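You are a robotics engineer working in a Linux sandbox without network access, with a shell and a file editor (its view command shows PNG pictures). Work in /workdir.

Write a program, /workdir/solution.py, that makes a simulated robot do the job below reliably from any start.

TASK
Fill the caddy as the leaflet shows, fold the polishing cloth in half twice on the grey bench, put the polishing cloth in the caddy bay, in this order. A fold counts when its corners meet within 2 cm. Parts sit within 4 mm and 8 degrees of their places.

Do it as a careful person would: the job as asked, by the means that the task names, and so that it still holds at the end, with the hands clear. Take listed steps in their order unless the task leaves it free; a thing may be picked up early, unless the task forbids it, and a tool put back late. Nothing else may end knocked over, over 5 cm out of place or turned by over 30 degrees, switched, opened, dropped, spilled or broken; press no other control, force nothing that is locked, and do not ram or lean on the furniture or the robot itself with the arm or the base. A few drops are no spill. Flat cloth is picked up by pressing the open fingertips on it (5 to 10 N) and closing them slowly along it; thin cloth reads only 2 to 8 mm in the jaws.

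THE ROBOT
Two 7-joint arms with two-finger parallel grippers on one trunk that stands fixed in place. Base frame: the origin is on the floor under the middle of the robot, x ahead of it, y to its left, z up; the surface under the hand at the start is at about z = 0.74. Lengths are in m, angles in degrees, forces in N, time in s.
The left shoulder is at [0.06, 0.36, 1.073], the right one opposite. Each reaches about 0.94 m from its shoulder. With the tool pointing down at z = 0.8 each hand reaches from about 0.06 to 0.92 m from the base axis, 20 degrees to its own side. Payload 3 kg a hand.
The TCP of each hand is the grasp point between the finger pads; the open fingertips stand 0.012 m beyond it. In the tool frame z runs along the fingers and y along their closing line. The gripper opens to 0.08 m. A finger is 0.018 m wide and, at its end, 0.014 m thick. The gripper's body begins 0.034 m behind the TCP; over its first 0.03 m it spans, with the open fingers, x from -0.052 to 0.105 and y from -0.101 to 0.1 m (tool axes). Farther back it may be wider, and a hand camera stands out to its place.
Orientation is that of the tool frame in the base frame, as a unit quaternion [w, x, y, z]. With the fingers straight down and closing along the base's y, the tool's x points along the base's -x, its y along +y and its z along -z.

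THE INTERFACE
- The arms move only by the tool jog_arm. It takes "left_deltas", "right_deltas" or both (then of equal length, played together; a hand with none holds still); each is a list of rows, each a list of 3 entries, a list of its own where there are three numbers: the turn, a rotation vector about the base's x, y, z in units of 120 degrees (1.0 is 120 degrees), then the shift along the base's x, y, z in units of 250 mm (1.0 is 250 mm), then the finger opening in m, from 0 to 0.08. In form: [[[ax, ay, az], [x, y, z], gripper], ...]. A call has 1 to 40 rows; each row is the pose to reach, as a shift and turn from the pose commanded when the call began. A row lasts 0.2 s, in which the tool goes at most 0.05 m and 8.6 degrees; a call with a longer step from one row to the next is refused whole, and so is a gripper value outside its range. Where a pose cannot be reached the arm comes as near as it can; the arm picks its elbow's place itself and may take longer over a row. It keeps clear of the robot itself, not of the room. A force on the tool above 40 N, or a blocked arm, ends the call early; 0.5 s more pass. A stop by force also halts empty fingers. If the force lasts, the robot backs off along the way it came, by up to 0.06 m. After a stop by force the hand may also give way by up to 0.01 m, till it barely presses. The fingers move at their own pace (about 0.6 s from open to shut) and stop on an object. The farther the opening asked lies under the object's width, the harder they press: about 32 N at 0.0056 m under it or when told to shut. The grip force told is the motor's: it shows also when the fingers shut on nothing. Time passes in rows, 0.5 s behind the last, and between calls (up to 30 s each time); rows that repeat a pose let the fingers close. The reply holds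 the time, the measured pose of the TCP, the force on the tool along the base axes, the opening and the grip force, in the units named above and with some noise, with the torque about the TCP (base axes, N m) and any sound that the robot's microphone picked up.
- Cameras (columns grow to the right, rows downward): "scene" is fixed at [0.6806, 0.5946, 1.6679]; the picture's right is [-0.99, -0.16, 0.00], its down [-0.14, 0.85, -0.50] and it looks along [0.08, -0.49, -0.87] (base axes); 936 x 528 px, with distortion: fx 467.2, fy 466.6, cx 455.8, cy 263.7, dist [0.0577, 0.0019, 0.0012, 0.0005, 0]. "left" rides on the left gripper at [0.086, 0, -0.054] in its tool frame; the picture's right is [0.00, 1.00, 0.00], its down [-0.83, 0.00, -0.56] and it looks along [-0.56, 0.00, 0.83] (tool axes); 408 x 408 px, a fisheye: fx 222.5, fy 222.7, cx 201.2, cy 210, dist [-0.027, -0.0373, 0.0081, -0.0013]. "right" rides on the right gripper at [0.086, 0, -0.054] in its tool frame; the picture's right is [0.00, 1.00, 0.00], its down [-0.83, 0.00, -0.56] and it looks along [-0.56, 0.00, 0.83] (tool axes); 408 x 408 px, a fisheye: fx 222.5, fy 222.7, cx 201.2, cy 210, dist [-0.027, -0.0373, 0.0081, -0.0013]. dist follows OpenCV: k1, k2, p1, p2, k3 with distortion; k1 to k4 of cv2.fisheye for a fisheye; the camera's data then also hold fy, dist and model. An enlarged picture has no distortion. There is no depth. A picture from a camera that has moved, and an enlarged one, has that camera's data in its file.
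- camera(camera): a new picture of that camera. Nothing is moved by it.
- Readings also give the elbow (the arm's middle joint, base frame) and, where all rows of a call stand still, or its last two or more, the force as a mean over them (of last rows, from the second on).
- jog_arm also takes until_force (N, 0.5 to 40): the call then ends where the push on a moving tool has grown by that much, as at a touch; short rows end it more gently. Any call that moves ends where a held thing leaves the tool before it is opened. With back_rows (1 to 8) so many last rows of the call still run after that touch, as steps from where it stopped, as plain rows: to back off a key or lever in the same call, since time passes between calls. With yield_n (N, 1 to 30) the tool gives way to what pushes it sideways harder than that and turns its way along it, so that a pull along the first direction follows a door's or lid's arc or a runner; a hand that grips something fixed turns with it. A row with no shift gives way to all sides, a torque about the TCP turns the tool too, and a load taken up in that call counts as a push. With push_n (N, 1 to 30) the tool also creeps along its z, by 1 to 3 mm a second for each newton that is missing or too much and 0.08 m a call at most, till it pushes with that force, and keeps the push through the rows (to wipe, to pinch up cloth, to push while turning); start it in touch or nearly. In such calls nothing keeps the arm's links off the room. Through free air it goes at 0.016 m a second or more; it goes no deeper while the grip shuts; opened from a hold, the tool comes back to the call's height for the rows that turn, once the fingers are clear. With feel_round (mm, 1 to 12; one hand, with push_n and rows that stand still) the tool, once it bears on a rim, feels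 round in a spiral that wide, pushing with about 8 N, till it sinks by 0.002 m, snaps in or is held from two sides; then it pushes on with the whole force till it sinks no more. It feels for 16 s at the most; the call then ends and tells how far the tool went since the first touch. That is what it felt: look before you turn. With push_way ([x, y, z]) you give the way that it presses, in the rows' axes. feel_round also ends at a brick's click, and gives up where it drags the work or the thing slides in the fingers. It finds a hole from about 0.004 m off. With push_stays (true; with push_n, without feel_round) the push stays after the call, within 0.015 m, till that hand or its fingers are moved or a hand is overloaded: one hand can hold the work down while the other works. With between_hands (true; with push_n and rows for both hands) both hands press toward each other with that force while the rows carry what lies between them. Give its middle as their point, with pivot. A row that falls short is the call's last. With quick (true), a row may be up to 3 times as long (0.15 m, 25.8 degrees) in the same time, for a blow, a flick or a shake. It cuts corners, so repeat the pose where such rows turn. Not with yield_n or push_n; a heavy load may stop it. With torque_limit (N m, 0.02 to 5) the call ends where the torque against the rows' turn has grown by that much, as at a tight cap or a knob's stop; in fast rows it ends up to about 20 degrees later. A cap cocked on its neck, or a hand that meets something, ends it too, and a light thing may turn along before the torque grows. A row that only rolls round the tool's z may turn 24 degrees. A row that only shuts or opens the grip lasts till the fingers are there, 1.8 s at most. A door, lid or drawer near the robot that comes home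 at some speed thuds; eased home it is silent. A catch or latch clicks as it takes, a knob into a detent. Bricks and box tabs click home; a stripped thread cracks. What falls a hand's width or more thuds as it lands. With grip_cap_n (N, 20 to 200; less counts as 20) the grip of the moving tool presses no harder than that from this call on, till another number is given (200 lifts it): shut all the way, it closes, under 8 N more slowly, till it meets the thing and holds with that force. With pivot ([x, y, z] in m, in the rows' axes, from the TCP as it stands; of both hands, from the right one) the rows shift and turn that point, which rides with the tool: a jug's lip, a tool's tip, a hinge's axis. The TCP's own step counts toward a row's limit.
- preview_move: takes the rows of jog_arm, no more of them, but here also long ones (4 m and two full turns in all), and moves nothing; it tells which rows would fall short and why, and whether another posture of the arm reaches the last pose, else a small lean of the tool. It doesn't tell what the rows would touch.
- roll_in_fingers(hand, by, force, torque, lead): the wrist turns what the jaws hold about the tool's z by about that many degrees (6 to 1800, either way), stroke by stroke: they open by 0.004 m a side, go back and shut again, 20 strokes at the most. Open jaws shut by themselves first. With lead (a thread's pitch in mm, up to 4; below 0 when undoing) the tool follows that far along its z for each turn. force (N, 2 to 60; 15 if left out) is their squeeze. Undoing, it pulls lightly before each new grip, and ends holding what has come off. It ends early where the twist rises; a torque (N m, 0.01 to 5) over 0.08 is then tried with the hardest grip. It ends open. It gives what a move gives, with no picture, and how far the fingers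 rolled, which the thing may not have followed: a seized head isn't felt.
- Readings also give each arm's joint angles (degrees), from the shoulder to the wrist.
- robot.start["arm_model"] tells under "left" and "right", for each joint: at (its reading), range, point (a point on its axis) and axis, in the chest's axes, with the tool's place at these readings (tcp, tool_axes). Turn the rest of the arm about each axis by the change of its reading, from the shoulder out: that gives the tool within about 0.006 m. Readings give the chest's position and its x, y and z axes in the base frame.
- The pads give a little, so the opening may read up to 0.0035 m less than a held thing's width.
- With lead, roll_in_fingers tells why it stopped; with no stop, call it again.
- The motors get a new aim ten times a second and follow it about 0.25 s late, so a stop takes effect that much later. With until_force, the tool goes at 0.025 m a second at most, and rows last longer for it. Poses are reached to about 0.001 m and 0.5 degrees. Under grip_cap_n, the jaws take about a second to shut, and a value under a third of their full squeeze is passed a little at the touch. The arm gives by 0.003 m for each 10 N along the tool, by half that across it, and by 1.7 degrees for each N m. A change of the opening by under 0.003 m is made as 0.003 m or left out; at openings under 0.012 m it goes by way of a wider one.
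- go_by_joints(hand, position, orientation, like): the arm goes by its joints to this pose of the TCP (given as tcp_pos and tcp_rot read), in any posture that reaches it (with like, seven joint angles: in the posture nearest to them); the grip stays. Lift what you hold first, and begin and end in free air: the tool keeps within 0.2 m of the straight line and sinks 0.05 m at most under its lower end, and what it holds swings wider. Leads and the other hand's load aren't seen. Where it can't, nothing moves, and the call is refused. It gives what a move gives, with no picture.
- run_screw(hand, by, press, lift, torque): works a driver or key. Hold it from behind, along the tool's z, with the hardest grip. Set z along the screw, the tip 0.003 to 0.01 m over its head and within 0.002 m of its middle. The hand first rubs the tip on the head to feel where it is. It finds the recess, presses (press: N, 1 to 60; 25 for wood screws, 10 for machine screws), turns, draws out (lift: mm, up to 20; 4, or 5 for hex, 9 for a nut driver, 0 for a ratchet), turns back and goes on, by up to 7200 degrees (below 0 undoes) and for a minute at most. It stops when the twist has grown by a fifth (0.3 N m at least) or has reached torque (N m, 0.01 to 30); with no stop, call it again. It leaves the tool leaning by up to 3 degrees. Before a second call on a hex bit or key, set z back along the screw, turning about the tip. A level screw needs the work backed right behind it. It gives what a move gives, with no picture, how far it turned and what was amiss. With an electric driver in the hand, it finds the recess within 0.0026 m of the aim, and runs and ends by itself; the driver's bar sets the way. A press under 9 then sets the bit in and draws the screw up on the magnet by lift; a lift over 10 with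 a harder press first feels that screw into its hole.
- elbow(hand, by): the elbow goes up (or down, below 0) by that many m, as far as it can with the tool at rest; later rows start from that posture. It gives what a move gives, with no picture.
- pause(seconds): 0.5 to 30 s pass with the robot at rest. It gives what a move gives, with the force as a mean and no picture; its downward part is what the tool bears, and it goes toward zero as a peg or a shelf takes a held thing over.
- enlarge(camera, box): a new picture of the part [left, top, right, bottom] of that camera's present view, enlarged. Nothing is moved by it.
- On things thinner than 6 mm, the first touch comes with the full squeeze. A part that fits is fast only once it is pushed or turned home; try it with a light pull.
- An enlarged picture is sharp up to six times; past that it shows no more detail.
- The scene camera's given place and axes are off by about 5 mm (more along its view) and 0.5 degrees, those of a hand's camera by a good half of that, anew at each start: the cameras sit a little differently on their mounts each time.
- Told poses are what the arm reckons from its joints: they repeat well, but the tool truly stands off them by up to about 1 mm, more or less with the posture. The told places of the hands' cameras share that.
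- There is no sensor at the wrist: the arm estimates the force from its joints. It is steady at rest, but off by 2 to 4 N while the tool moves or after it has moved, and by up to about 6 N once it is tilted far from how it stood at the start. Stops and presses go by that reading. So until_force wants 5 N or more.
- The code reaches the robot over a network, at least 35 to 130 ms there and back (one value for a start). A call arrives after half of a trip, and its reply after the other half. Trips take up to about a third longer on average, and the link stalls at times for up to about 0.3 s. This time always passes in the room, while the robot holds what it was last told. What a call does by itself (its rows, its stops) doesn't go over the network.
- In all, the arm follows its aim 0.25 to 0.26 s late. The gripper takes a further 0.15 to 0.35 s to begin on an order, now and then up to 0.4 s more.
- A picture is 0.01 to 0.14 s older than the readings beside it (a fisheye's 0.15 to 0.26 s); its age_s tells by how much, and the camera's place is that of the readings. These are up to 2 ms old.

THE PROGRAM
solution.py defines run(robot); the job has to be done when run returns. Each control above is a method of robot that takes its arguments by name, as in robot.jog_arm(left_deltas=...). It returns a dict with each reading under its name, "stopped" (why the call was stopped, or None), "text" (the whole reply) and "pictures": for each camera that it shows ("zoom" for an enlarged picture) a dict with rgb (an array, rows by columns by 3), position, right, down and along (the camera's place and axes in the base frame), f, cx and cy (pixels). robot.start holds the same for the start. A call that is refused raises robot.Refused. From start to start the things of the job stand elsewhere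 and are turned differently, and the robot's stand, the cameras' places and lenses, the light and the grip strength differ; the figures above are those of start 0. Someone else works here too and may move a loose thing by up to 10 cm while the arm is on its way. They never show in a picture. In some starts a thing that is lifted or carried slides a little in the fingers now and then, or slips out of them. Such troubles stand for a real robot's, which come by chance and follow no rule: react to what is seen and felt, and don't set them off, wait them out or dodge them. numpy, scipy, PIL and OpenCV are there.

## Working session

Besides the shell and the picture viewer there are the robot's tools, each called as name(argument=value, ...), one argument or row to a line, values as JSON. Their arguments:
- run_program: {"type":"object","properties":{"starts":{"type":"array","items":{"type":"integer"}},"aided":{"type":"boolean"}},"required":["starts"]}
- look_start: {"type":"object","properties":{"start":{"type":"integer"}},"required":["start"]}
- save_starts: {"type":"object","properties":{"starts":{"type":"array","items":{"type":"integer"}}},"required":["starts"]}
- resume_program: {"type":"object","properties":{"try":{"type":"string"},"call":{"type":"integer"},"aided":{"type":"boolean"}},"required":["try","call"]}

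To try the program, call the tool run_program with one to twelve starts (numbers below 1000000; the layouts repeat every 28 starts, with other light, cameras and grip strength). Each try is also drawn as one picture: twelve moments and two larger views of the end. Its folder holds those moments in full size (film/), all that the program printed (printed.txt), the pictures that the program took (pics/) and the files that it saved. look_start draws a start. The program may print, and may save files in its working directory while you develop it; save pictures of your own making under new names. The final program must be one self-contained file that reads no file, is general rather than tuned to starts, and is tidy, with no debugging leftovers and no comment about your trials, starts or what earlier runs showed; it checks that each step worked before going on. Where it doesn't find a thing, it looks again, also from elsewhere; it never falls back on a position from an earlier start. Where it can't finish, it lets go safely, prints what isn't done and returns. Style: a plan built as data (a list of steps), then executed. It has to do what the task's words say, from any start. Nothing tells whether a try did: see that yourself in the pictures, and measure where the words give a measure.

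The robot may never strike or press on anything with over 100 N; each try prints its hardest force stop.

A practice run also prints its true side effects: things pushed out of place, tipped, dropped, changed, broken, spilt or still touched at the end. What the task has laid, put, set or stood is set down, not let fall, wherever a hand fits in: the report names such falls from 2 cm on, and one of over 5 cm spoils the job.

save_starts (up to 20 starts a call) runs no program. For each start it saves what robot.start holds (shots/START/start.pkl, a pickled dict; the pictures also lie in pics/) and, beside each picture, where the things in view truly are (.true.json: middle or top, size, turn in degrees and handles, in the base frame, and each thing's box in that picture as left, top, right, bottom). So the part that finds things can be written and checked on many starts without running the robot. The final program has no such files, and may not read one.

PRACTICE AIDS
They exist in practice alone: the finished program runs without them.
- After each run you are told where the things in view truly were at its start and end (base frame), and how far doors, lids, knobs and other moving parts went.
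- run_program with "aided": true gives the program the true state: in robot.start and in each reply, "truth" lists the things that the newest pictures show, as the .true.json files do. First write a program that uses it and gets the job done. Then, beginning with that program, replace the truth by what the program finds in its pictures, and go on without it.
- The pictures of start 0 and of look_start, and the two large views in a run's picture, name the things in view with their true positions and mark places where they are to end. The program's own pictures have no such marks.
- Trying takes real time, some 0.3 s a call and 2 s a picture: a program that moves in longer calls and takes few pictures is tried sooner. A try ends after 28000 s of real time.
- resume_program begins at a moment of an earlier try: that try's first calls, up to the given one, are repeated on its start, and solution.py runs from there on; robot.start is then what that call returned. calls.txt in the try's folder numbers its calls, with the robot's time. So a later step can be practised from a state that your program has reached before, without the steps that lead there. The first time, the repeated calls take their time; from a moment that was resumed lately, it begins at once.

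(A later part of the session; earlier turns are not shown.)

```bash
cd /workdir; sed -n 1,620p solution.py
```

```text
"""Fill the care caddy, fold the polishing cloth in half twice and lay it in the caddy's bay.

The job is a list of steps (make_plan), each of which looks, acts and checks its result; execute works through it.
Lengths are in metres and angles in degrees, in the robot's base frame.
"""
from collections import Counter
from contextlib import suppress
from dataclasses import dataclass, replace
from functools import partial
from itertools import product
from typing import Callable

import cv2
import numpy as np
from scipy import ndimage
from scipy.optimize import least_squares
from scipy.spatial.transform import Rotation

UP = np.array([0.0, 0.0, 1.0])

# The robot.
HANDS = ("left", "right")
SIDE = {"left": 1, "right": -1}
SHOULDER = {hand: np.array([0.06, 0.36 * SIDE[hand], 1.073]) for hand in HANDS}
FULL_STRETCH = 0.70    # from the shoulder to the wrist
FINGERS_DOWN = np.diag([-1.0, 1.0, -1.0])

# The hand in the tool frame: its camera, points on the underside of its body, and points on the end of a finger.
CAMERA_IN_TOOL = np.array([0.086, 0.0, -0.054])
CAMERA_AXES = np.array([[0, 1, 0], [-0.827, 0, -0.562], [-0.562, 0, 0.827]])
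HAND_BODY = np.array([[x, y, -0.034] for x in (-0.03, 0, 0.03) for y in np.linspace(-0.1, 0.1, 11)]
                     + [[x, y, -0.034] for x in (-0.052, 0.065, 0.085, 0.105) for y in (-0.022, 0, 0.022)])
FINGER_END = np.array([[x, y, 0.012] for x in np.linspace(-0.009, 0.009, 4) for y in np.linspace(0, 0.014, 4)])

# Heights: the bench's top, the TCP with the fingertips on flat cloth, and the TCP above all things on the bench.
BENCH = 0.74
TOUCH = BENCH + 0.014
CLEAR_HEIGHT = BENCH + 0.135

# The things. The row of sockets and the bay lie on either side of the caddy's middle.
CADDY_TOP = BENCH + 0.024
CADDY_FLOOR = BENCH + 0.004
CADDY_SIZE = np.array([0.2, 0.256])
SOCKET_ROW = 0.098
BAY_OFFSET = -0.028
BAY_SIDE = 0.192
CLOTH_SIDE = 0.29
CLOTH_HUE = (23, 14)


@dataclass(frozen=True)
class Part:
    """A round part and the socket that the leaflet shows it in."""
    name: str
    hue: tuple            # middle and half width of its colour
    bands: tuple          # from the foot up: top height, radius, whether it has that colour
    grip_height: float
    socket: float         # place along the row of sockets
    socket_radius: float

    @property
    def radius(self):
        return self.bands[0][1]

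    @property
    def height(self):
        return self.bands[-1][0]

    @property
    def colour_middle(self):
        tops, _, coloured = np.transpose(self.bands)
        spans = np.diff(tops, prepend=0)
        return np.average(tops - spans / 2, weights=spans * coloured)


SPRAY = Part("pocket spray", hue=(208, 22), grip_height=0.066, socket=-0.0655, socket_radius=0.017,
             bands=((0.027, 0.016, True), (0.061, 0.016, False), (0.068, 0.016, True), (0.073, 0.012, True),
                    (0.085, 0.0095, False), (0.098, 0.0065, False)))
SWABS = Part("swab tube", hue=(130, 30), grip_height=0.05, socket=0.0045, socket_radius=0.0115,
             bands=((0.026, 0.0105, False), (0.072, 0.0105, True)))
BRUSH = Part("dusting brush", hue=(358, 11), grip_height=0.054, socket=0.0685, socket_radius=0.0135,
             bands=((0.047, 0.012, True), (0.062, 0.0115, False), (0.083, 0.013, False)))
PARTS = (SPRAY, SWABS, BRUSH)    # in the leaflet's order


class Setback(Exception):
    """An attempt went wrong; the step looks again and has another go."""


class Undone(Setback):
    """The cloth is not as the step needs it or should have left it, and has to be spread out again."""


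class Unfinished(Exception):
    """A step cannot be completed."""


# ---------------------------------------------------------------- geometry

def length(v):
    return np.linalg.norm(v, axis=-1)


def unit(v):
    return np.asarray(v, float) / max(length(v), 1e-9)


def heading(angle):
    return np.stack([np.cos(np.radians(angle)), np.sin(np.radians(angle))], -1)


def angle_of(v):
    return np.degrees(np.arctan2(v[1], v[0]))


def wrap(angle):
    return (angle + 180) % 360 - 180


def at(xy, z):
    """The point, or the points, on the level z."""
    xy = np.asarray(xy, float)[..., :2]
    return np.concatenate([xy, np.full(xy.shape[:-1] + (1,), float(z))], -1)


def ring(centre, radius):
    return centre + radius * at(heading(np.arange(0, 360, 45)), 0)


def cast(eye, points, z):
    """Where the lines of sight from eye through the points meet the level z."""
    rays = points - eye
    return (eye + rays * (z - eye[2]) / rays[..., 2:])[..., :2]


def lean_matrix(lean):
    return Rotation.from_rotvec([lean[1], -lean[0], 0], degrees=True).as_matrix()


class Pose:
    """A hand: TCP, yaw (0: camera toward the robot), lean (the way the fingers point) and opening."""

    def __init__(self, p, yaw=0.0, lean=(0, 0), grip=0.08):
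        self.p, self.yaw, self.lean, self.grip = np.array(p, float), float(yaw), np.array(lean, float), float(grip)

    @classmethod
    def from_axes(cls, p, axes, near_yaw, grip):
        lean = unit(axes[:2, 2]) * np.degrees(np.arccos(np.clip(-axes[2, 2], -1, 1)))
        yaw = angle_of((lean_matrix(lean).T @ axes @ FINGERS_DOWN)[:, 0])
        return cls(p, near_yaw + wrap(yaw - near_yaw), lean, grip)

    @classmethod
    def pitched(cls, p, yaw, pitch, grip=0.08):
        """Leaning about the closing line; a positive pitch points the fingers away from the camera's side."""
        return cls(p, yaw, heading(yaw) * pitch, grip)

    @property
    def axes(self):
        return lean_matrix(self.lean) @ Rotation.from_euler("z", self.yaw, degrees=True).as_matrix() @ FINGERS_DOWN

    @property
    def underside(self):
        """The points of the hand that are the first to meet what lies under it."""
        finger = FINGER_END + [0, self.grip / 2, 0]
        return self.p + np.vstack([HAND_BODY, finger, finger * [1, -1, 1]]) @ self.axes.T

    def but(self, **changes):
        return Pose(**{**vars(self), **changes})

    def tipped(self, lean):
        return Pose.from_axes(self.p, lean_matrix(lean) @ self.axes, self.yaw, self.grip)

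    def shifted(self, shift):
        return self.but(p=self.p + shift)

    def up(self, rise):
        return self.shifted([0, 0, rise])

    def level(self, z):
        return self.but(p=at(self.p, z))

    def turn_to(self, other):
        return abs(other.yaw - self.yaw) + length(other.lean - self.lean)

    def toward(self, goal, share):
        return Pose(self.p + (goal.p - self.p) * share, self.yaw + (goal.yaw - self.yaw) * share,
                    self.lean + (goal.lean - self.lean) * share, goal.grip)


def other_hand(hand):
    return HANDS[hand == "left"]


def azimuth(hand, xy):
    """The heading from the hand's shoulder to the point."""
    return angle_of(np.asarray(xy)[:2] - SHOULDER[hand][:2])


def reaches(hand, pose):
    """Whether the arm is long enough for the pose, and its wrist turns that far."""
    along = pose.axes[:, 2]
    span = SHOULDER[hand] - (pose.p - 0.207 * along)
    stretch = length(span - 0.088 * unit(span - along * (span @ along)))
    twist = SIDE[hand] * (pose.yaw - azimuth(hand, pose.p))
    return stretch <= FULL_STRETCH and -200 <= twist <= 110


def wrist_yaw(hand, xy, yaw):
    """The same yaw, give or take full turns, as near to the middle of the wrist's range as it can be."""
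    middle = azimuth(hand, xy) - 45 * SIDE[hand]
    return middle + wrap(yaw - middle)


def least_pitch(hand, points, yaw):
    """The smallest pitch with which the hand reaches all points, or None."""
    for pitch in sorted(range(-20, 36), key=abs):
        if all(reaches(hand, Pose.pitched(p, yaw, pitch)) for p in points):
            return pitch
    return None


def within_reach(hand, pose):
    """The pose, leaning outward as far as the arm needs."""
    outward = heading(azimuth(hand, pose.p))
    leaning = [pose.but(lean=pose.lean + outward * extra) for extra in range(0, 61, 2)]
    return next((option for option in leaning if reaches(hand, option)), pose)


def over_bench(hand, pose):
    """The pose within reach, raised so far that the leaning hand's body clears the bench."""
    pose = within_reach(hand, pose)
    body = np.array([[x, y, -0.034] for x in (-0.052, 0.105) for y in (-0.101, 0.101)])
    return pose.up(max(0, BENCH + 0.006 - (pose.p + body @ pose.axes.T)[:, 2].min()))


def viewpoint(hand, target, distance, yaw=0.0, pitch=0.0, grip=0.08):
    """A pose whose camera has the target a little above the middle of its picture, clear of the fingers."""
    for extra in range(0, 41, 4):
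        pose = Pose.pitched([0, 0, 0], yaw, pitch + extra, grip)
        sight = pose.axes @ unit([-0.36, 0, 0.93])
        pose = pose.but(p=np.asarray(target) - sight * distance - pose.axes @ CAMERA_IN_TOOL)
        if reaches(hand, pose):
            break
    return pose


# ---------------------------------------------------------------- pictures

class Picture:
    """A hand camera's picture, corrected by the measured error of the camera's mount."""

    def __init__(self, data, tool, mount):
        self.data, self.tool = data, tool
        self.eye = data["position"] + tool @ mount[:3]
        turn = Rotation.from_rotvec(tool @ mount[3:]).as_matrix()
        self.axes = np.array([data["right"], data["down"], data["along"]]) @ turn.T

    def pixels(self, points):
        local = (points - self.eye) @ self.axes.T
        across = np.maximum(length(local[..., :2]), 1e-9)
        off_axis = np.minimum(np.arctan2(across, local[..., 2]), 1.3)
        if self.data.get("model") == "fisheye":
            radius = off_axis * np.polyval([*self.data["dist"][::-1], 1], off_axis ** 2)
        else:
            radius = np.tan(off_axis)
        focal = [self.data["f"], self.data.get("fy", self.data["f"])]
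        return local[..., :2] * (radius / across)[..., None] * focal + [self.data["cx"], self.data["cy"]]

    def shows(self, points):
        """Whether the points lie in the picture, on the side that the fingers leave free."""
        uv = self.pixels(points)
        inside = (uv > 1).all(-1) & (uv < np.array(self.data["rgb"].shape[1::-1]) - 2).all(-1)
        ray = (points - self.eye) @ self.tool
        ray = ray / length(ray)[..., None]
        return inside & (ray @ CAMERA_AXES[2] > 0.56) & (-ray[..., 0] < 1.05 * ray[..., 2])


class Map:
    """A picture redrawn on a level plane, with rows along x and columns along y."""

    def __init__(self, picture, middle, half, z, cell):
        self.eye, self.z, self.cell = picture.eye, z, cell
        self.low = np.asarray(middle, float)[:2] - half
        counts = np.round(2 * np.ones(2) * half / cell).astype(int) + 1
        self.xy = self.low + cell * np.moveaxis(np.indices(counts), 0, -1)
        points = at(self.xy, z)
        uv = picture.pixels(points).astype(np.float32)
        self.rgb = cv2.remap(picture.data["rgb"].astype(np.float32), uv[..., 0], uv[..., 1], cv2.INTER_LINEAR)
        self.seen = picture.shows(points)
        self.light = np.log(self.rgb.mean(-1) + 6)

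    def index(self, xy):
        return (xy - self.low) / self.cell

    def sample(self, layer, xy):
        return ndimage.map_coordinates(layer, np.moveaxis(self.index(xy), -1, 0), order=1, mode="nearest")

    def filled(self, outline):
        """A mask of the convex shape with this outline."""
        mask = np.zeros(self.seen.shape, np.uint8)
        hull = cv2.convexHull(np.round(16 * self.index(outline)[:, ::-1]).astype(np.int32))
        return cv2.fillConvexPoly(mask, hull, 1, shift=4).astype(bool)

    def coloured(self, hue, spread, saturation, darkest=0.1):
        """A mask of the cells with this hue, once the colour cast of the grey bench is taken out."""
        lit = self.rgb[(self.rgb.min(-1) > 25) & (self.rgb.min(-1) > 0.65 * self.rgb.max(-1))]
        grey = np.median(lit, 0) if len(lit) > 50 else np.ones(3)
        hsv = cv2.cvtColor((self.rgb * grey.mean() / grey / 255).astype(np.float32), cv2.COLOR_RGB2HSV)
        return (abs(wrap(hsv[..., 0] - hue)) < spread) & (hsv[..., 1] > saturation) & (hsv[..., 2] > darkest)

    @property
    def cloth(self):
        """A mask of the cloth's orange, which turns yellow where the picture is too bright."""
        return self.coloured(*CLOTH_HUE, 0.45, 0.04) | self.coloured(35, 20, 0.3) & (self.rgb[..., 0] > 240)


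def blobs(mask):
    """The mask's connected parts, largest first."""
    labels, count = ndimage.label(mask)
    sizes = np.bincount(labels.ravel())[1:]
    return [labels == label + 1 for label in np.argsort(-sizes)[:min(count, 4)]]


def peak(values):
    """The place of the largest value, between the samples."""
    top = int(np.clip(np.argmax(values), 1, len(values) - 2))
    before, here, after = values[top - 1:top + 2]
    return top + np.clip(0.5 * (before - after) / min(before - 2 * here + after, -1e-9), -0.5, 0.5)


# ---------------------------------------------------------------- the bench's edge

def woodenness(view):
    """How much more yellow than blue each cell is."""
    return np.log(view.rgb[..., :2].mean(-1) + 6) - np.log(view.rgb[..., 2] + 6)


def find_front(picture):
    """The x of the bench's front edge, where a wooden rim runs between the floor and the grey top."""
    view = Map(picture, (0.45, picture.eye[1]), (0.3, 0.16), BENCH, 0.001)
    cloth = ndimage.binary_dilation(ndimage.binary_opening(view.cloth, iterations=4), iterations=16)
    wood = np.ma.median(np.ma.array(woodenness(view), mask=cloth | ~view.seen), 1)
    rim = ndimage.gaussian_filter1d(wood.filled(0), 1.5)
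    rim = rim - np.maximum(np.roll(rim, 8), np.roll(rim, -8))
    rim[~ndimage.binary_erosion((view.seen & ~cloth).mean(1) > 0.5, iterations=10)] = 0
    return view.low[0] + view.cell * (peak(rim) + 2) if rim.max() > 0.06 else None


def trace_front(picture, front, window):
    """Points on the border between the wooden rim and the grey top."""
    view = Map(picture, (front, picture.eye[1]), (window, 0.3), BENCH, 0.0004)
    fall = -ndimage.gaussian_filter1d(woodenness(view), 2, axis=0, order=1)
    points = []
    for first in range(0, fall.shape[1] - 40, 40):
        strip = np.s_[:, first:first + 40]
        if view.seen[strip].all():
            points.append([view.low[0] + view.cell * peak(fall[strip].mean(1)), view.xy[strip][..., 1].mean(), BENCH])
    return np.array(points).reshape(-1, 3)


def fit_mount(pictures, front):
    """The error of the camera's mount with which all pictures show the edge in one place, and that place."""
    def misfit(guess):
        errors = [guess[1:] / np.repeat([0.003, 0.005], 3)]
        for picture, points in zip(pictures, traces):
            eye = picture.eye + picture.tool @ guess[1:4]
            rays = (points - picture.eye) @ Rotation.from_rotvec(picture.tool @ guess[4:]).as_matrix().T
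            errors.append((cast(eye, eye + rays, BENCH)[:, 0] - guess[0]) / 0.001)
        return np.concatenate(errors)

    traces = [trace_front(picture, front, 0.03) for picture in pictures]
    fit = least_squares(misfit, np.r_[front, np.zeros(6)], loss="cauchy", x_scale=0.003)
    if min(map(len, traces)) < 3 or np.percentile(abs(fit.fun), 75) > 1.5:
        raise Setback("the views of the bench's edge do not agree")
    return fit.x[1:], fit.x[0]


# ---------------------------------------------------------------- the caddy

@dataclass(frozen=True)
class Caddy:
    """The caddy's place; its yaw is the heading of its row of sockets."""
    centre: np.ndarray
    yaw: float

    def point(self, along, across):
        return self.centre + heading(self.yaw) * along + heading(self.yaw + 90) * across

    def socket(self, part):
        return self.point(part.socket, SOCKET_ROW)

    @property
    def bay(self):
        return self.point(0, BAY_OFFSET)

    def outside(self, xy):
        """How far the points lie outside the outer rim; below zero within it."""
        return (abs((xy - self.centre) @ heading([self.yaw, self.yaw + 90]).T) - CADDY_SIZE / 2).max(-1)

    def outside_bay(self, xy):
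        return abs((xy - self.bay) @ heading([self.yaw, self.yaw + 90]).T).max(-1) - BAY_SIDE / 2

    def gap(self, points):
        """How far the points are from the walls and the block with the sockets."""
        xy = points[..., :2]
        return np.max([self.outside(xy), -self.outside_bay(xy), points[..., 2] - CADDY_TOP], 0)

    def border(self, grow=0.0):
        """Points all round the outer rim, or that far outside it."""
        half = CADDY_SIZE / 2 + grow
        run = np.linspace(-0.9, 0.9, 16)[:, None] * CADDY_SIZE / 2
        return np.array([self.point(*(np.where(np.arange(2) == axis, sign * half, spot)))
                         for axis in (0, 1) for sign in (-1, 1) for spot in run])


def rim_contrast(view, layer, centres, radius, angles=np.arange(0, 360, 10), width=0.001):
    """For each centre, by how much the layer rises outward across the circle, angle by angle."""
    outward = heading(angles)
    rim = np.asarray(centres)[..., None, :]
    return view.sample(layer, rim + outward * (radius + width)) - view.sample(layer, rim + outward * (radius - width))


def grid_around(centre, span, step):
    offsets = np.arange(-span, span + step / 2, step)
    return centre + np.stack(np.meshgrid(offsets, offsets), -1).reshape(-1, 2)


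def best_place(score, guess, span, step):
    """The best place within span of the guess, and its score: first on a coarse grid, then on a fine one."""
    for reach, pitch in ((span, step), (step, step / 5)):
        places = grid_around(guess, reach, pitch)
        scores = score(places)
        guess = places[np.argmax(scores)]
    return guess, scores.max()


def spot_caddy(picture, front):
    """A dark rectangle of the caddy's size on the bench, roughly placed and either way round."""
    view = Map(picture, (front + 0.3, 0.28), (0.3, 0.5), CADDY_TOP - 0.008, 0.004)
    weight = view.seen.astype(np.float32)
    radius = 44
    cells = (np.moveaxis(np.indices((2 * radius + 1,) * 2), 0, -1) - radius) * view.cell
    best, caddy = 0.3, None
    for yaw in range(0, 180, 3):
        outside = (abs(cells @ heading([yaw, yaw + 90]).T) - CADDY_SIZE / 2).max(-1)
        means = []
        for band in ((outside > 0.002) & (outside < 0.016), (outside > -0.016) & (outside < -0.002)):
            kernel = (band / band.sum()).astype(np.float32)
            share = cv2.filter2D(weight, -1, kernel, borderType=cv2.BORDER_CONSTANT)
            total = cv2.filter2D(view.light * weight, -1, kernel, borderType=cv2.BORDER_CONSTANT)
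            means.append(np.where(share > 0.7, total / np.maximum(share, 0.1), np.nan))
        score = np.nan_to_num(means[0] - means[1])
        if score.max() > best:
            best, caddy = score.max(), Caddy(view.xy.reshape(-1, 2)[np.argmax(score)], yaw)
    return caddy


def find_caddy(picture, front, earlier=None):
    """The caddy by its outline; which way round it stands shows in its empty sockets, or is known from earlier."""
    rough = spot_caddy(picture, front)
    if rough is None or picture.shows(at(rough.border(), CADDY_TOP)).mean() < 0.9:
        return None
    view = Map(picture, rough.centre, 0.21, CADDY_TOP, 0.001)
    options = []
    for yaw in rough.yaw + np.arange(-5, 5.1, 0.5):
        inner, outer = (Caddy(rough.centre, yaw).border(grow) for grow in (-0.002, 0.002))
        wall_shows = ((outer - inner) * (view.eye[:2] - outer)).sum(-1, keepdims=True) > 0
        inner, outer = (np.where(wall_shows, cast(view.eye, at(xy, BENCH), CADDY_TOP), xy) for xy in (inner, outer))

        def contrast(shifts):
            steps = view.sample(view.light, shifts[:, None] + outer) - view.sample(view.light, shifts[:, None] + inner)
            return np.tanh(2 * steps).mean(-1)

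        shift, score = best_place(contrast, np.zeros(2), 0.014, 0.002)
        options.append((score, rough.centre + shift, yaw))
    score, centre, yaw = max(options, key=lambda option: option[0])
    if score < 0.3:
        return None

    def likelihood(caddy):
        if earlier:
            return heading(caddy.yaw) @ heading(earlier.yaw)
        return sum(rim_contrast(view, view.light, grid_around(caddy.socket(part), 0.002, 0.001), part.socket_radius,
                                width=0.002).clip(-0.25, 0.25).mean(-1) for part in PARTS).max()

    return max((Caddy(centre, wrap(yaw + turn)) for turn in (0, 180)), key=likelihood)


def find_socket(picture, part, guess):
    """The middle of the part's socket near the guess, from the side of its rim that the part leaves in view."""
    view = Map(picture, guess, 0.035, CADDY_TOP, 0.00025)
    light = ndimage.gaussian_filter(view.light, 1.5)
    facing = angle_of(picture.eye[:2] - guess) + np.arange(-115, 116, 5)
    centre, score = best_place(lambda centres: rim_contrast(view, light, centres, part.socket_radius, facing, 0.0006)
                               .clip(-0.2, 0.2).mean(-1), guess, 0.008, 0.0005)
    return centre if score > 0.07 else None


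# ---------------------------------------------------------------- the parts

@dataclass(frozen=True)
class Sighting:
    """Where a part stands or lies."""
    foot: np.ndarray
    axis: np.ndarray
    sunk: float = 0.0    # the height to which a socket hides it

    @property
    def upright(self):
        return bool(self.axis[2] > 0.9)

    def point(self, height):
        return self.foot + self.axis * height


def silhouette(view, part, sighting):
    """Masks of where the part would show, and of its colour there."""
    first = unit(np.cross(sighting.axis, [0.3, 0.5, 0.8]))
    circle = heading(np.arange(0, 360, 20)) @ np.array([first, np.cross(sighting.axis, first)])
    bands = zip([sighting.sunk] + [band[0] for band in part.bands], part.bands)
    eye_height = (view.eye - sighting.foot) @ sighting.axis
    whole, colour = np.zeros((2, *view.seen.shape), bool)
    for bottom, (top, radius, coloured) in sorted(bands, key=lambda b: -abs((b[0] + b[1][0]) / 2 - eye_height)):
        rings = [sighting.point(height) + circle * radius for height in (bottom, top)]
        band = view.filled(cast(view.eye, np.vstack(rings), view.z))
        whole[band], colour[band] = True, coloured
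    return whole, colour


def colour_mask(view, part):
    """Where the part's colour shows; a faint shade counts only beside a strong one."""
    near = ndimage.binary_dilation(ndimage.binary_opening(view.coloured(*part.hue, 0.4)), iterations=5)
    return ndimage.binary_closing(ndimage.binary_opening(view.coloured(*part.hue, 0.28, 0.04) & near), iterations=3)


def match_part(view, mask, edges, part, sighting):
    """Slides the sighting onto the mask; gives its merit, how well the colours overlap, and the new sighting."""
    whole, colour = silhouette(view, part, sighting)
    for _ in range(3):
        if not colour.any():
            break
        sighting = replace(sighting, foot=sighting.foot + at(view.xy[mask].mean(0) - view.xy[colour].mean(0), 0))
        whole, colour = silhouette(view, part, sighting)
    overlap = (colour & mask).sum() / (colour | mask).sum()
    plain_outline = whole & ~ndimage.binary_erosion(whole) & ~ndimage.binary_dilation(colour, iterations=4)
    on_edges = edges[plain_outline].sum() / (plain_outline.sum() + 1)
    return overlap + 0.2 * on_edges + 0.06 * sighting.upright, overlap, sighting


def find_part(picture, part, front, floor=BENCH, may_stand=True):
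    """The part, standing or lying, by the shape of its bands; None if the picture doesn't show it."""
    z = floor + 0.03
    wide = Map(picture, (front + 0.22, 0.05), (0.3, 0.68), z, 0.002)
    for blob in blobs(ndimage.binary_dilation(wide.coloured(*part.hue, 0.36), iterations=12)):
        middle = wide.xy[blob].mean(0)
        view = Map(picture, middle, 0.1, z, 0.001)
        mask = colour_mask(view, part)
        if mask.sum() < 150:
            continue
        edges = ndimage.maximum_filter(np.minimum(ndimage.gaussian_gradient_magnitude(view.light, 1.2) / 0.04, 1), 3)
        guesses = [Sighting(at(middle, floor), UP)] * may_stand + [
            Sighting(at(middle - way * 0.04, floor + part.radius), at(way, 0)) for way in heading(np.arange(0, 360, 6))]
        matches = [match_part(view, mask, edges, part, guess) for guess in guesses]
        _, overlap, sighting = max(matches, key=lambda match: match[0])
        if overlap > 0.55 and -0.02 < sighting.point(part.height / 2)[0] - front < 0.5:
            return sighting
    return None


def find_foot(picture, part, guess):
    """The middle of a held part's foot near the guess, from the half of its rim that faces the camera."""
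    view = Map(picture, guess, 0.04, guess[2], 0.00025)
    light = ndimage.gaussian_filter(np.log(view.rgb.max(-1) + 6), 1.5)
    facing = angle_of(picture.eye - guess) + np.arange(-75, 76, 5)
    centre, score = best_place(lambda centres: -rim_contrast(view, light, centres, part.radius, facing, 0.0006)
                               .clip(-0.5, 0.5).mean(-1), guess[:2], 0.014, 0.0005)
    return at(centre, guess[2]) if score > 0.2 else None


def find_again(picture, part, expected):
    """The part near where it is expected, and standing as expected; None if it does not show there."""
    middle = expected.point(part.colour_middle)
    view = Map(picture, middle, 0.07, middle[2], 0.001)
    mask = colour_mask(view, part)
    if mask.sum() < 100:
        return None
    _, overlap, sighting = match_part(view, mask, np.zeros(mask.shape), part, expected)
    return sighting if overlap > 0.4 else None


# ---------------------------------------------------------------- the cloth

@dataclass(frozen=True)
class Corner:
    """A bend of the cloth's outline."""
    tip: np.ndarray
    edges: np.ndarray     # the ways along the outline from the tip: counter-clockwise, then clockwise
    chords: np.ndarray    # how far the outline gets in these ways within 0.13 m, as a share of that
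    flaw: float           # about 1 or less for a square, sharp and smooth corner


class Cloth:
    """The cloth as one picture shows it: its outline, counter-clockwise and a millimetre a step."""

    def __init__(self, view, mask):
        self.view, self.mask = view, mask
        self.whole = view.seen[ndimage.binary_dilation(mask, iterations=3)].all() and not (
            mask[[0, -1]].any() or mask[:, [0, -1]].any())
        self.area = mask.sum() * view.cell ** 2
        self.centre = view.xy[mask].mean(0)
        border = max(cv2.findContours(mask.astype(np.uint8), cv2.RETR_EXTERNAL, cv2.CHAIN_APPROX_NONE)[0], key=len)
        border = ndimage.gaussian_filter1d(view.low + view.cell * border[:, 0, ::-1], 1.5, axis=0, mode="wrap")
        run = np.r_[0, np.cumsum(length(np.diff(border, axis=0)))]
        self.outline = np.stack([np.interp(np.arange(0, run[-1], 0.001), run, values) for values in border.T], -1)
        self.yaw = cv2.minAreaRect((1000 * self.outline).astype(np.float32))[2]
        smooth = ndimage.gaussian_filter(view.light, 1.5)
        self.relief = np.hypot(*np.gradient(smooth)) * ndimage.binary_erosion(mask, iterations=6)

    def corner(self, index):
        """The corner that the straight runs on both sides of this point of the outline make."""
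```

run_program(
  starts=[1000,1001,1002,1003,1004,1005,1006,1007,1008,1009,1010,1011],
)

```text
start 1000: the program ran to its end; ended at 536 s after 313 calls; force stops 0; side effects: none; picture: runs/064_start1000/film.png
truly, at the start (base frame, m): care caddy middle [0.639, 0.388, 0.752], turned -90.0 degrees; pocket spray middle [0.638, -0.225, 0.789], turned -90.0 degrees; swab tube middle [0.721, -0.203, 0.776], turned -64.0 degrees; dusting brush middle [0.533, -0.23, 0.781], turned -108.0 degrees; polishing cloth middle [0.641, 0.036, 0.755], its own corners [[0.673, 0.102, 0.746], [0.61, 0.059, 0.741], [0.599, -0.083, 0.741], [0.745, 0.063, 0.741]], 25% lying open; grey bench top [0.838, 0.125, 0.74], turned -90.0 degrees; caddy bay top [0.611, 0.388, 0.744], turned -90.0 degrees
truly, at the end (base frame, m): care caddy middle [0.639, 0.388, 0.752], turned -90.0 degrees; pocket spray middle [0.735, 0.455, 0.793], turned -18.0 degrees; swab tube middle [0.736, 0.385, 0.78], turned -48.0 degrees; dusting brush middle [0.738, 0.321, 0.785], turned -79.0 degrees; polishing cloth middle [0.605, 0.388, 0.747], its own corners [[0.535, 0.314, 0.748], [0.539, 0.321, 0.749], [0.54, 0.322, 0.755], [0.54, 0.317, 0.746]], 27% lying open; grey bench top [0.838, 0.125, 0.74], turned -90.0 degrees; caddy bay top [0.611, 0.388, 0.744], turned -90.0 degrees
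Done: measure the bench's edge and the hand cameras
Done: stand the pocket spray in its socket
Done: stand the swab tube in its socket
Done: stand the dusting brush in its socket
Done: spread the cloth out
Done: fold the cloth in half
Done: fold the cloth in half again
Done: press the fold flat
Done: lay the cloth in the bay
Done: see that the cloth lies within the bay
Done: press its corners flat
The job is done.

start 1001: the program ran to its end; ended at 560 s after 309 calls; force stops 0; side effects: none; picture: runs/064_start1001/film.png
truly, at the start (base frame, m): care caddy middle [0.584, 0.366, 0.752], turned -90.0 degrees; pocket spray middle [0.588, -0.275, 0.789], turned -90.0 degrees; swab tube middle [0.703, -0.274, 0.776], turned -81.0 degrees; dusting brush middle [0.469, -0.255, 0.781], turned -69.0 degrees; polishing cloth middle [0.591, -0.014, 0.755], its own corners [[0.623, 0.052, 0.746], [0.56, 0.009, 0.741], [0.549, -0.133, 0.741], [0.695, 0.013, 0.741]], 25% lying open; grey bench top [0.788, 0.075, 0.74], turned -90.0 degrees; caddy bay top [0.556, 0.366, 0.744], turned -90.0 degrees
truly, at the end (base frame, m): care caddy middle [0.584, 0.366, 0.752], turned -90.0 degrees; pocket spray middle [0.681, 0.432, 0.793], turned -8.0 degrees; swab tube middle [0.681, 0.363, 0.78], turned -55.0 degrees; dusting brush middle [0.682, 0.299, 0.785], turned -34.0 degrees; polishing cloth middle [0.554, 0.36, 0.748], its own corners [[0.478, 0.298, 0.748], [0.477, 0.3, 0.749], [0.484, 0.298, 0.754], [0.482, 0.3, 0.746]], 26% lying open; grey bench top [0.788, 0.075, 0.74], turned -90.0 degrees; caddy bay top [0.556, 0.366, 0.744], turned -90.0 degrees
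Done: measure the bench's edge and the hand cameras
Done: stand the pocket spray in its socket
Done: stand the swab tube in its socket
Done: stand the dusting brush in its socket
Done: spread the cloth out
Done: fold the cloth in half
Done: fold the cloth in half again
Done: press the fold flat
Done: lay the cloth in the bay
Done: see that the cloth lies within the bay
Done: press its corners flat
The job is done.

start 1002: the program ran to its end; ended at 565 s after 317 calls; force stops 0; side effects: none; picture: runs/064_start1002/film.png
truly, at the start (base frame, m): care caddy middle [0.601, 0.253, 0.752], turned 5.0 degrees; pocket spray middle [0.488, -0.275, 0.789], turned -90.0 degrees; swab tube middle [0.578, -0.275, 0.776], turned -90.0 degrees; dusting brush middle [0.4, -0.246, 0.781], turned -101.0 degrees; polishing cloth middle [0.491, -0.014, 0.755], its own corners [[0.523, 0.052, 0.746], [0.46, 0.009, 0.741], [0.449, -0.133, 0.741], [0.595, 0.013, 0.741]], 25% lying open; grey bench top [0.688, 0.075, 0.74], turned -90.0 degrees; caddy bay top [0.603, 0.225, 0.744], turned 5.0 degrees; care caddy leaflet middle [0.893, 0.155, 0.873], turned -81.0 degrees
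truly, at the end (base frame, m): care caddy middle [0.601, 0.253, 0.752], turned 5.0 degrees; pocket spray middle [0.525, 0.344, 0.793], turned -3.0 degrees; swab tube middle [0.596, 0.351, 0.78], turned -31.0 degrees; dusting brush middle [0.659, 0.357, 0.785], turned -20.0 degrees; polishing cloth middle [0.599, 0.222, 0.748], its own corners [[0.533, 0.149, 0.746], [0.535, 0.147, 0.747], [0.538, 0.15, 0.749], [0.537, 0.152, 0.745]], 26% lying open; grey bench top [0.688, 0.075, 0.74], turned -90.0 degrees; caddy bay top [0.603, 0.225, 0.744], turned 5.0 degrees; care caddy leaflet middle [0.893, 0.155, 0.873], turned -81.0 degrees
Done: measure the bench's edge and the hand cameras
Done: stand the pocket spray in its socket
Done: stand the swab tube in its socket
Done: stand the dusting brush in its socket
Done: spread the cloth out
Done: fold the cloth in half
Done: fold the cloth in half again
Done: press the fold flat
Done: lay the cloth in the bay
Done: see that the cloth lies within the bay
Done: press its corners flat
The job is done.

start 1003: the program ran to its end; ended at 579 s after 330 calls; force stops 0; side effects: none; picture: runs/064_start1003/film.png
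truly, at the start (base frame, m): care caddy middle [0.688, 0.395, 0.752], turned -90.0 degrees; pocket spray middle [0.688, -0.225, 0.789], turned -90.0 degrees; swab tube middle [0.775, -0.208, 0.776], turned -85.0 degrees; dusting brush middle [0.602, -0.247, 0.781], turned -95.0 degrees; polishing cloth middle [0.691, 0.036, 0.755], its own corners [[0.723, 0.102, 0.746], [0.66, 0.058, 0.741], [0.649, -0.083, 0.741], [0.795, 0.063, 0.741]], 25% lying open; grey bench top [0.888, 0.125, 0.74], turned -90.0 degrees; caddy bay top [0.66, 0.395, 0.744], turned -90.0 degrees
truly, at the end (base frame, m): care caddy middle [0.688, 0.395, 0.752], turned -90.0 degrees; pocket spray middle [0.785, 0.461, 0.793], turned -23.0 degrees; swab tube middle [0.785, 0.391, 0.78], turned -73.0 degrees; dusting brush middle [0.785, 0.328, 0.785], turned -68.0 degrees; polishing cloth middle [0.658, 0.393, 0.748], its own corners [[0.584, 0.327, 0.747], [0.582, 0.329, 0.748], [0.588, 0.328, 0.75], [0.587, 0.331, 0.745]], 26% lying open; grey bench top [0.888, 0.125, 0.74], turned -90.0 degrees; caddy bay top [0.66, 0.395, 0.744], turned -90.0 degrees
Done: measure the bench's edge and the hand cameras
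Done: stand the pocket spray in its socket
Done: stand the swab tube in its socket
Done: stand the dusting brush in its socket
Done: spread the cloth out
Done: fold the cloth in half
Done: fold the cloth in half again
Done: press the fold flat
Done: lay the cloth in the bay
Done: see that the cloth lies within the bay
Done: press its corners flat
The job is done.

start 1004: the program ran to its end; ended at 568 s after 323 calls; force stops 0; side effects: none; picture: runs/064_start1004/film.png
truly, at the start (base frame, m): care caddy middle [0.688, 0.395, 0.752], turned -90.0 degrees; pocket spray middle [0.688, -0.225, 0.789], turned -90.0 degrees; swab tube middle [0.769, -0.209, 0.776], turned -86.0 degrees; dusting brush middle [0.596, -0.234, 0.781], turned -68.0 degrees; polishing cloth middle [0.691, 0.036, 0.755], its own corners [[0.723, 0.102, 0.746], [0.66, 0.058, 0.741], [0.649, -0.083, 0.741], [0.795, 0.063, 0.741]], 25% lying open; grey bench top [0.888, 0.125, 0.74], turned -90.0 degrees; caddy bay top [0.66, 0.395, 0.744], turned -90.0 degrees
truly, at the end (base frame, m): care caddy middle [0.688, 0.395, 0.752], turned -90.0 degrees; pocket spray middle [0.785, 0.461, 0.793], turned -23.0 degrees; swab tube middle [0.785, 0.392, 0.78], turned -78.0 degrees; dusting brush middle [0.785, 0.327, 0.785], turned -40.0 degrees; polishing cloth middle [0.65, 0.394, 0.748], its own corners [[0.58, 0.323, 0.749], [0.582, 0.327, 0.75], [0.585, 0.326, 0.751], [0.583, 0.323, 0.747]], 27% lying open; grey bench top [0.888, 0.125, 0.74], turned -90.0 degrees; caddy bay top [0.66, 0.395, 0.744], turned -90.0 degrees
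Done: measure the bench's edge and the hand cameras
Done: stand the pocket spray in its socket
Done: stand the swab tube in its socket
Done: stand the dusting brush in its socket
Done: spread the cloth out
Done: fold the cloth in half
Done: fold the cloth in half again
Done: press the fold flat
Done: lay the cloth in the bay
Done: see that the cloth lies within the bay
Done: press its corners flat
The job is done.

start 1005: the program ran to its end; ended at 691 s after 386 calls; force stops 1, the hardest at 40 N; side effects: none; picture: runs/064_start1005/film.png
truly, at the start (base frame, m): care caddy middle [0.636, 0.357, 0.752], turned -90.0 degrees; pocket spray middle [0.638, -0.225, 0.789], turned -90.0 degrees; swab tube middle [0.731, -0.207, 0.776], turned -96.0 degrees; dusting brush middle [0.543, -0.22, 0.781], turned -95.0 degrees; polishing cloth middle [0.641, 0.036, 0.755], its own corners [[0.673, 0.102, 0.746], [0.61, 0.059, 0.741], [0.599, -0.083, 0.741], [0.745, 0.063, 0.741]], 25% lying open; grey bench top [0.838, 0.125, 0.74], turned -90.0 degrees; caddy bay top [0.608, 0.357, 0.744], turned -90.0 degrees
truly, at the end (base frame, m): care caddy middle [0.636, 0.357, 0.752], turned -90.0 degrees; pocket spray middle [0.733, 0.424, 0.793], turned -19.0 degrees; swab tube middle [0.733, 0.355, 0.78], turned -82.0 degrees; dusting brush middle [0.735, 0.289, 0.785], turned 177.0 degrees; polishing cloth middle [0.608, 0.353, 0.748], its own corners [[0.531, 0.289, 0.748], [0.534, 0.289, 0.749], [0.541, 0.287, 0.751], [0.535, 0.29, 0.746]], 26% lying open; grey bench top [0.838, 0.125, 0.74], turned -90.0 degrees; caddy bay top [0.608, 0.357, 0.744], turned -90.0 degrees
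Done: measure the bench's edge and the hand cameras
Done: stand the pocket spray in its socket
Done: stand the swab tube in its socket
Trouble (stand the dusting brush in its socket): stopped in row 3 (left hand): the force on the tool passed its limit at 40 N (the readings are from after the stop); the commanded pose is now the measured one
Trouble (stand the dusting brush in its socket): stopped in row 4 (left hand): the held thing left the tool; the commanded pose is now the measured one
Done: stand the dusting brush in its socket
Done: spread the cloth out
Done: fold the cloth in half
Done: fold the cloth in half again
Done: press the fold flat
Done: lay the cloth in the bay
Done: see that the cloth lies within the bay
Done: press its corners flat
The job is done.

start 1006: the program ran to its end; ended at 601 s after 357 calls; force stops 0; side effects: none; picture: runs/064_start1006/film.png
truly, at the start (base frame, m): care caddy middle [0.638, 0.345, 0.752], turned -90.0 degrees; pocket spray middle [0.638, -0.275, 0.789], turned -90.0 degrees; swab tube middle [0.73, -0.265, 0.776], turned -104.0 degrees; dusting brush middle [0.539, -0.272, 0.781], turned -85.0 degrees; polishing cloth middle [0.641, -0.014, 0.755], its own corners [[0.673, 0.052, 0.746], [0.61, 0.009, 0.741], [0.599, -0.133, 0.741], [0.745, 0.013, 0.741]], 25% lying open; grey bench top [0.838, 0.075, 0.74], turned -90.0 degrees; caddy bay top [0.61, 0.345, 0.744], turned -90.0 degrees
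truly, at the end (base frame, m): care caddy middle [0.638, 0.345, 0.752], turned -90.0 degrees; pocket spray middle [0.735, 0.411, 0.793], turned -20.0 degrees; swab tube middle [0.736, 0.341, 0.78], turned -85.0 degrees; dusting brush middle [0.736, 0.277, 0.785], turned -62.0 degrees; polishing cloth middle [0.607, 0.34, 0.748], its own corners [[0.532, 0.281, 0.746], [0.528, 0.277, 0.748], [0.53, 0.277, 0.749], [0.535, 0.288, 0.745]], 26% lying open; grey bench top [0.838, 0.075, 0.74], turned -90.0 degrees; caddy bay top [0.61, 0.345, 0.744], turned -90.0 degrees
Done: measure the bench's edge and the hand cameras
Trouble (stand the pocket spray in its socket): stopped in row 3 (right hand): the held thing left the tool; the commanded pose is now the measured one
Done: stand the pocket spray in its socket
Done: stand the swab tube in its socket
Done: stand the dusting brush in its socket
Done: spread the cloth out
Done: fold the cloth in half
Done: fold the cloth in half again
Done: press the fold flat
Done: lay the cloth in the bay
Done: see that the cloth lies within the bay
Done: press its corners flat
The job is done.

start 1007: the program ran to its end; ended at 5245 s after 2829 calls; force stops 1, the hardest at 40 N; side effects: none; picture: runs/064_start1007/film.png
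truly, at the start (base frame, m): care caddy middle [0.588, 0.345, 0.752], turned -90.0 degrees; pocket spray middle [0.588, -0.275, 0.789], turned -90.0 degrees; swab tube middle [0.689, -0.261, 0.776], turned -64.0 degrees; dusting brush middle [0.48, -0.265, 0.781], turned -94.0 degrees; polishing cloth middle [0.591, -0.014, 0.755], its own corners [[0.623, 0.052, 0.746], [0.56, 0.008, 0.741], [0.549, -0.133, 0.741], [0.695, 0.013, 0.741]], 25% lying open; grey bench top [0.788, 0.075, 0.74], turned -90.0 degrees; caddy bay top [0.56, 0.345, 0.744], turned -90.0 degrees
truly, at the end (base frame, m): care caddy middle [0.588, 0.345, 0.752], turned -90.0 degrees; pocket spray middle [0.684, 0.411, 0.793], turned -10.0 degrees; swab tube middle [0.685, 0.342, 0.78], turned -48.0 degrees; dusting brush middle [0.686, 0.277, 0.785], turned -62.0 degrees; polishing cloth middle [0.552, -0.025, 0.753], its own corners [[0.583, 0.158, 0.744], [0.509, -0.019, 0.741], [0.576, -0.198, 0.754], [0.553, 0.015, 0.746]], 29% lying open; grey bench top [0.788, 0.075, 0.74], turned -90.0 degrees; caddy bay top [0.56, 0.345, 0.744], turned -90.0 degrees
Done: measure the bench's edge and the hand cameras
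Trouble (stand the pocket spray in its socket): stopped in row 3 (right hand): the held thing left the tool; the commanded pose is now the measured one
Done: stand the pocket spray in its socket
Done: stand the swab tube in its socket
Done: stand the dusting brush in its socket
Done: spread the cloth out
Done: fold the cloth in half
Trouble (fold the cloth in half again): the folded cloth's corners do not meet
Trouble (spread the cloth out): the cloth is no longer where it was
Trouble (spread the cloth out): the cloth is no longer where it was
Trouble (spread the cloth out): the cloth does not come to lie flat
Trouble (spread the cloth out): the cloth does not come to lie flat
Trouble (spread the cloth out): the cloth is no longer where it was
Trouble (spread the cloth out): the cloth is no longer where it was
Trouble (spread the cloth out): the cloth does not come to lie flat
Trouble (spread the cloth out): the cloth is no longer where it was
Trouble (spread the cloth out): the cloth is no longer where it was
Trouble (spread the cloth out): the cloth does not come to lie flat
Not done: spread the cloth out
Not done: fold the cloth in half
Not done: fold the cloth in half again
Not done: press the fold flat
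Not done: lay the cloth in the bay
Not done: see that the cloth lies within the bay
Not done: press its corners flat

start 1008: the program ran to its end; ended at 559 s after 326 calls; force stops 0; side effects: none; picture: runs/064_start1008/film.png
truly, at the start (base frame, m): care caddy middle [0.742, 0.37, 0.752], turned -88.0 degrees; pocket spray middle [0.738, -0.225, 0.789], turned -90.0 degrees; swab tube middle [0.83, -0.212, 0.776], turned -110.0 degrees; dusting brush middle [0.634, -0.247, 0.781], turned -89.0 degrees; polishing cloth middle [0.741, 0.036, 0.755], its own corners [[0.773, 0.102, 0.746], [0.71, 0.058, 0.741], [0.699, -0.083, 0.741], [0.845, 0.063, 0.741]], 25% lying open; grey bench top [0.938, 0.125, 0.74], turned -90.0 degrees; caddy bay top [0.714, 0.369, 0.744], turned -88.0 degrees
truly, at the end (base frame, m): care caddy middle [0.742, 0.37, 0.752], turned -88.0 degrees; pocket spray middle [0.836, 0.438, 0.793], turned -28.0 degrees; swab tube middle [0.84, 0.37, 0.78], turned -104.0 degrees; dusting brush middle [0.843, 0.306, 0.785], turned -68.0 degrees; polishing cloth middle [0.712, 0.364, 0.748], its own corners [[0.636, 0.3, 0.747], [0.637, 0.301, 0.749], [0.643, 0.299, 0.754], [0.64, 0.303, 0.745]], 26% lying open; grey bench top [0.938, 0.125, 0.74], turned -90.0 degrees; caddy bay top [0.714, 0.369, 0.744], turned -88.0 degrees
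Done: measure the bench's edge and the hand cameras
Done: stand the pocket spray in its socket
Done: stand the swab tube in its socket
Done: stand the dusting brush in its socket
Done: spread the cloth out
Done: fold the cloth in half
Done: fold the cloth in half again
Done: press the fold flat
Done: lay the cloth in the bay
Done: see that the cloth lies within the bay
Done: press its corners flat
The job is done.

start 1009: the program ran to its end; ended at 575 s after 328 calls; force stops 0; side effects: none; picture: runs/064_start1009/film.png
truly, at the start (base frame, m): care caddy middle [0.838, 0.248, 0.752], turned 18.0 degrees; pocket spray middle [0.688, -0.275, 0.789], turned -90.0 degrees; swab tube middle [0.797, -0.27, 0.776], turned -88.0 degrees; dusting brush middle [0.593, -0.246, 0.781], turned -83.0 degrees; polishing cloth middle [0.691, -0.014, 0.755], its own corners [[0.723, 0.052, 0.746], [0.66, 0.008, 0.741], [0.649, -0.133, 0.741], [0.795, 0.013, 0.741]], 25% lying open; grey bench top [0.888, 0.075, 0.74], turned -90.0 degrees; caddy bay top [0.847, 0.221, 0.744], turned 18.0 degrees
truly, at the end (base frame, m): care caddy middle [0.838, 0.248, 0.752], turned 18.0 degrees; pocket spray middle [0.744, 0.321, 0.793], turned -30.0 degrees; swab tube middle [0.81, 0.343, 0.78], turned -45.0 degrees; dusting brush middle [0.871, 0.362, 0.785], turned -44.0 degrees; polishing cloth middle [0.849, 0.217, 0.748], its own corners [[0.796, 0.132, 0.747], [0.798, 0.134, 0.749], [0.803, 0.135, 0.75], [0.799, 0.134, 0.745]], 26% lying open; grey bench top [0.888, 0.075, 0.74], turned -90.0 degrees; caddy bay top [0.847, 0.221, 0.744], turned 18.0 degrees
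Done: measure the bench's edge and the hand cameras
Done: stand the pocket spray in its socket
Done: stand the swab tube in its socket
Done: stand the dusting brush in its socket
Done: spread the cloth out
Done: fold the cloth in half
Done: fold the cloth in half again
Done: press the fold flat
Done: lay the cloth in the bay
Done: see that the cloth lies within the bay
Done: press its corners flat
The job is done.

start 1010: the program ran to its end; ended at 546 s after 325 calls; force stops 0; side effects: none; picture: runs/064_start1010/film.png
truly, at the start (base frame, m): care caddy middle [0.683, 0.342, 0.752], turned 178.0 degrees; pocket spray middle [0.538, -0.225, 0.789], turned -90.0 degrees; swab tube middle [0.615, -0.199, 0.776], turned -89.0 degrees; dusting brush middle [0.434, -0.253, 0.781], turned -110.0 degrees; polishing cloth middle [0.541, 0.036, 0.755], its own corners [[0.573, 0.102, 0.746], [0.51, 0.059, 0.741], [0.499, -0.083, 0.741], [0.645, 0.063, 0.741]], 25% lying open; grey bench top [0.738, 0.125, 0.74], turned -90.0 degrees; caddy bay top [0.684, 0.37, 0.744], turned 178.0 degrees; care caddy leaflet middle [0.946, 0.163, 0.873], turned -82.0 degrees
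truly, at the end (base frame, m): care caddy middle [0.682, 0.342, 0.752], turned 178.0 degrees; pocket spray middle [0.743, 0.241, 0.793], turned -24.0 degrees; swab tube middle [0.673, 0.244, 0.78], turned -24.0 degrees; dusting brush middle [0.609, 0.246, 0.785], turned -47.0 degrees; polishing cloth middle [0.677, 0.37, 0.748], its own corners [[0.615, 0.446, 0.748], [0.615, 0.437, 0.749], [0.612, 0.438, 0.75], [0.615, 0.44, 0.746]], 27% lying open; grey bench top [0.738, 0.125, 0.74], turned -90.0 degrees; caddy bay top [0.683, 0.37, 0.744], turned 178.0 degrees
Done: measure the bench's edge and the hand cameras
Done: stand the pocket spray in its socket
Done: stand the swab tube in its socket
Done: stand the dusting brush in its socket
Done: spread the cloth out
Done: fold the cloth in half
Done: fold the cloth in half again
Done: press the fold flat
Done: lay the cloth in the bay
Done: see that the cloth lies within the bay
Done: press its corners flat
The job is done.

start 1011: the program ran to its end; ended at 555 s after 325 calls; force stops 0; side effects: none; picture: runs/064_start1011/film.png
truly, at the start (base frame, m): care caddy middle [0.667, 0.325, 0.752], turned 168.0 degrees; pocket spray middle [0.538, -0.275, 0.789], turned -90.0 degrees; swab tube middle [0.628, -0.25, 0.776], turned -106.0 degrees; dusting brush middle [0.445, -0.274, 0.781], turned -89.0 degrees; polishing cloth middle [0.541, -0.014, 0.755], its own corners [[0.573, 0.052, 0.746], [0.51, 0.009, 0.741], [0.499, -0.133, 0.741], [0.645, 0.013, 0.741]], 25% lying open; grey bench top [0.738, 0.075, 0.74], turned -90.0 degrees; caddy bay top [0.673, 0.353, 0.744], turned 168.0 degrees
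truly, at the end (base frame, m): care caddy middle [0.667, 0.326, 0.752], turned 167.0 degrees; pocket spray middle [0.711, 0.214, 0.793], turned -24.0 degrees; swab tube middle [0.64, 0.23, 0.78], turned -29.0 degrees; dusting brush middle [0.578, 0.245, 0.785], turned -23.0 degrees; polishing cloth middle [0.668, 0.357, 0.748], its own corners [[0.622, 0.443, 0.746], [0.617, 0.44, 0.747], [0.617, 0.438, 0.749], [0.627, 0.441, 0.745]], 26% lying open; grey bench top [0.738, 0.075, 0.74], turned -90.0 degrees; caddy bay top [0.673, 0.353, 0.744], turned 167.0 degrees
Done: measure the bench's edge and the hand cameras
Done: stand the pocket spray in its socket
Done: stand the swab tube in its socket
Done: stand the dusting brush in its socket
Done: spread the cloth out
Done: fold the cloth in half
Done: fold the cloth in half again
Done: press the fold flat
Done: lay the cloth in the bay
Done: see that the cloth lies within the bay
Done: press its corners flat
The job is done.
```

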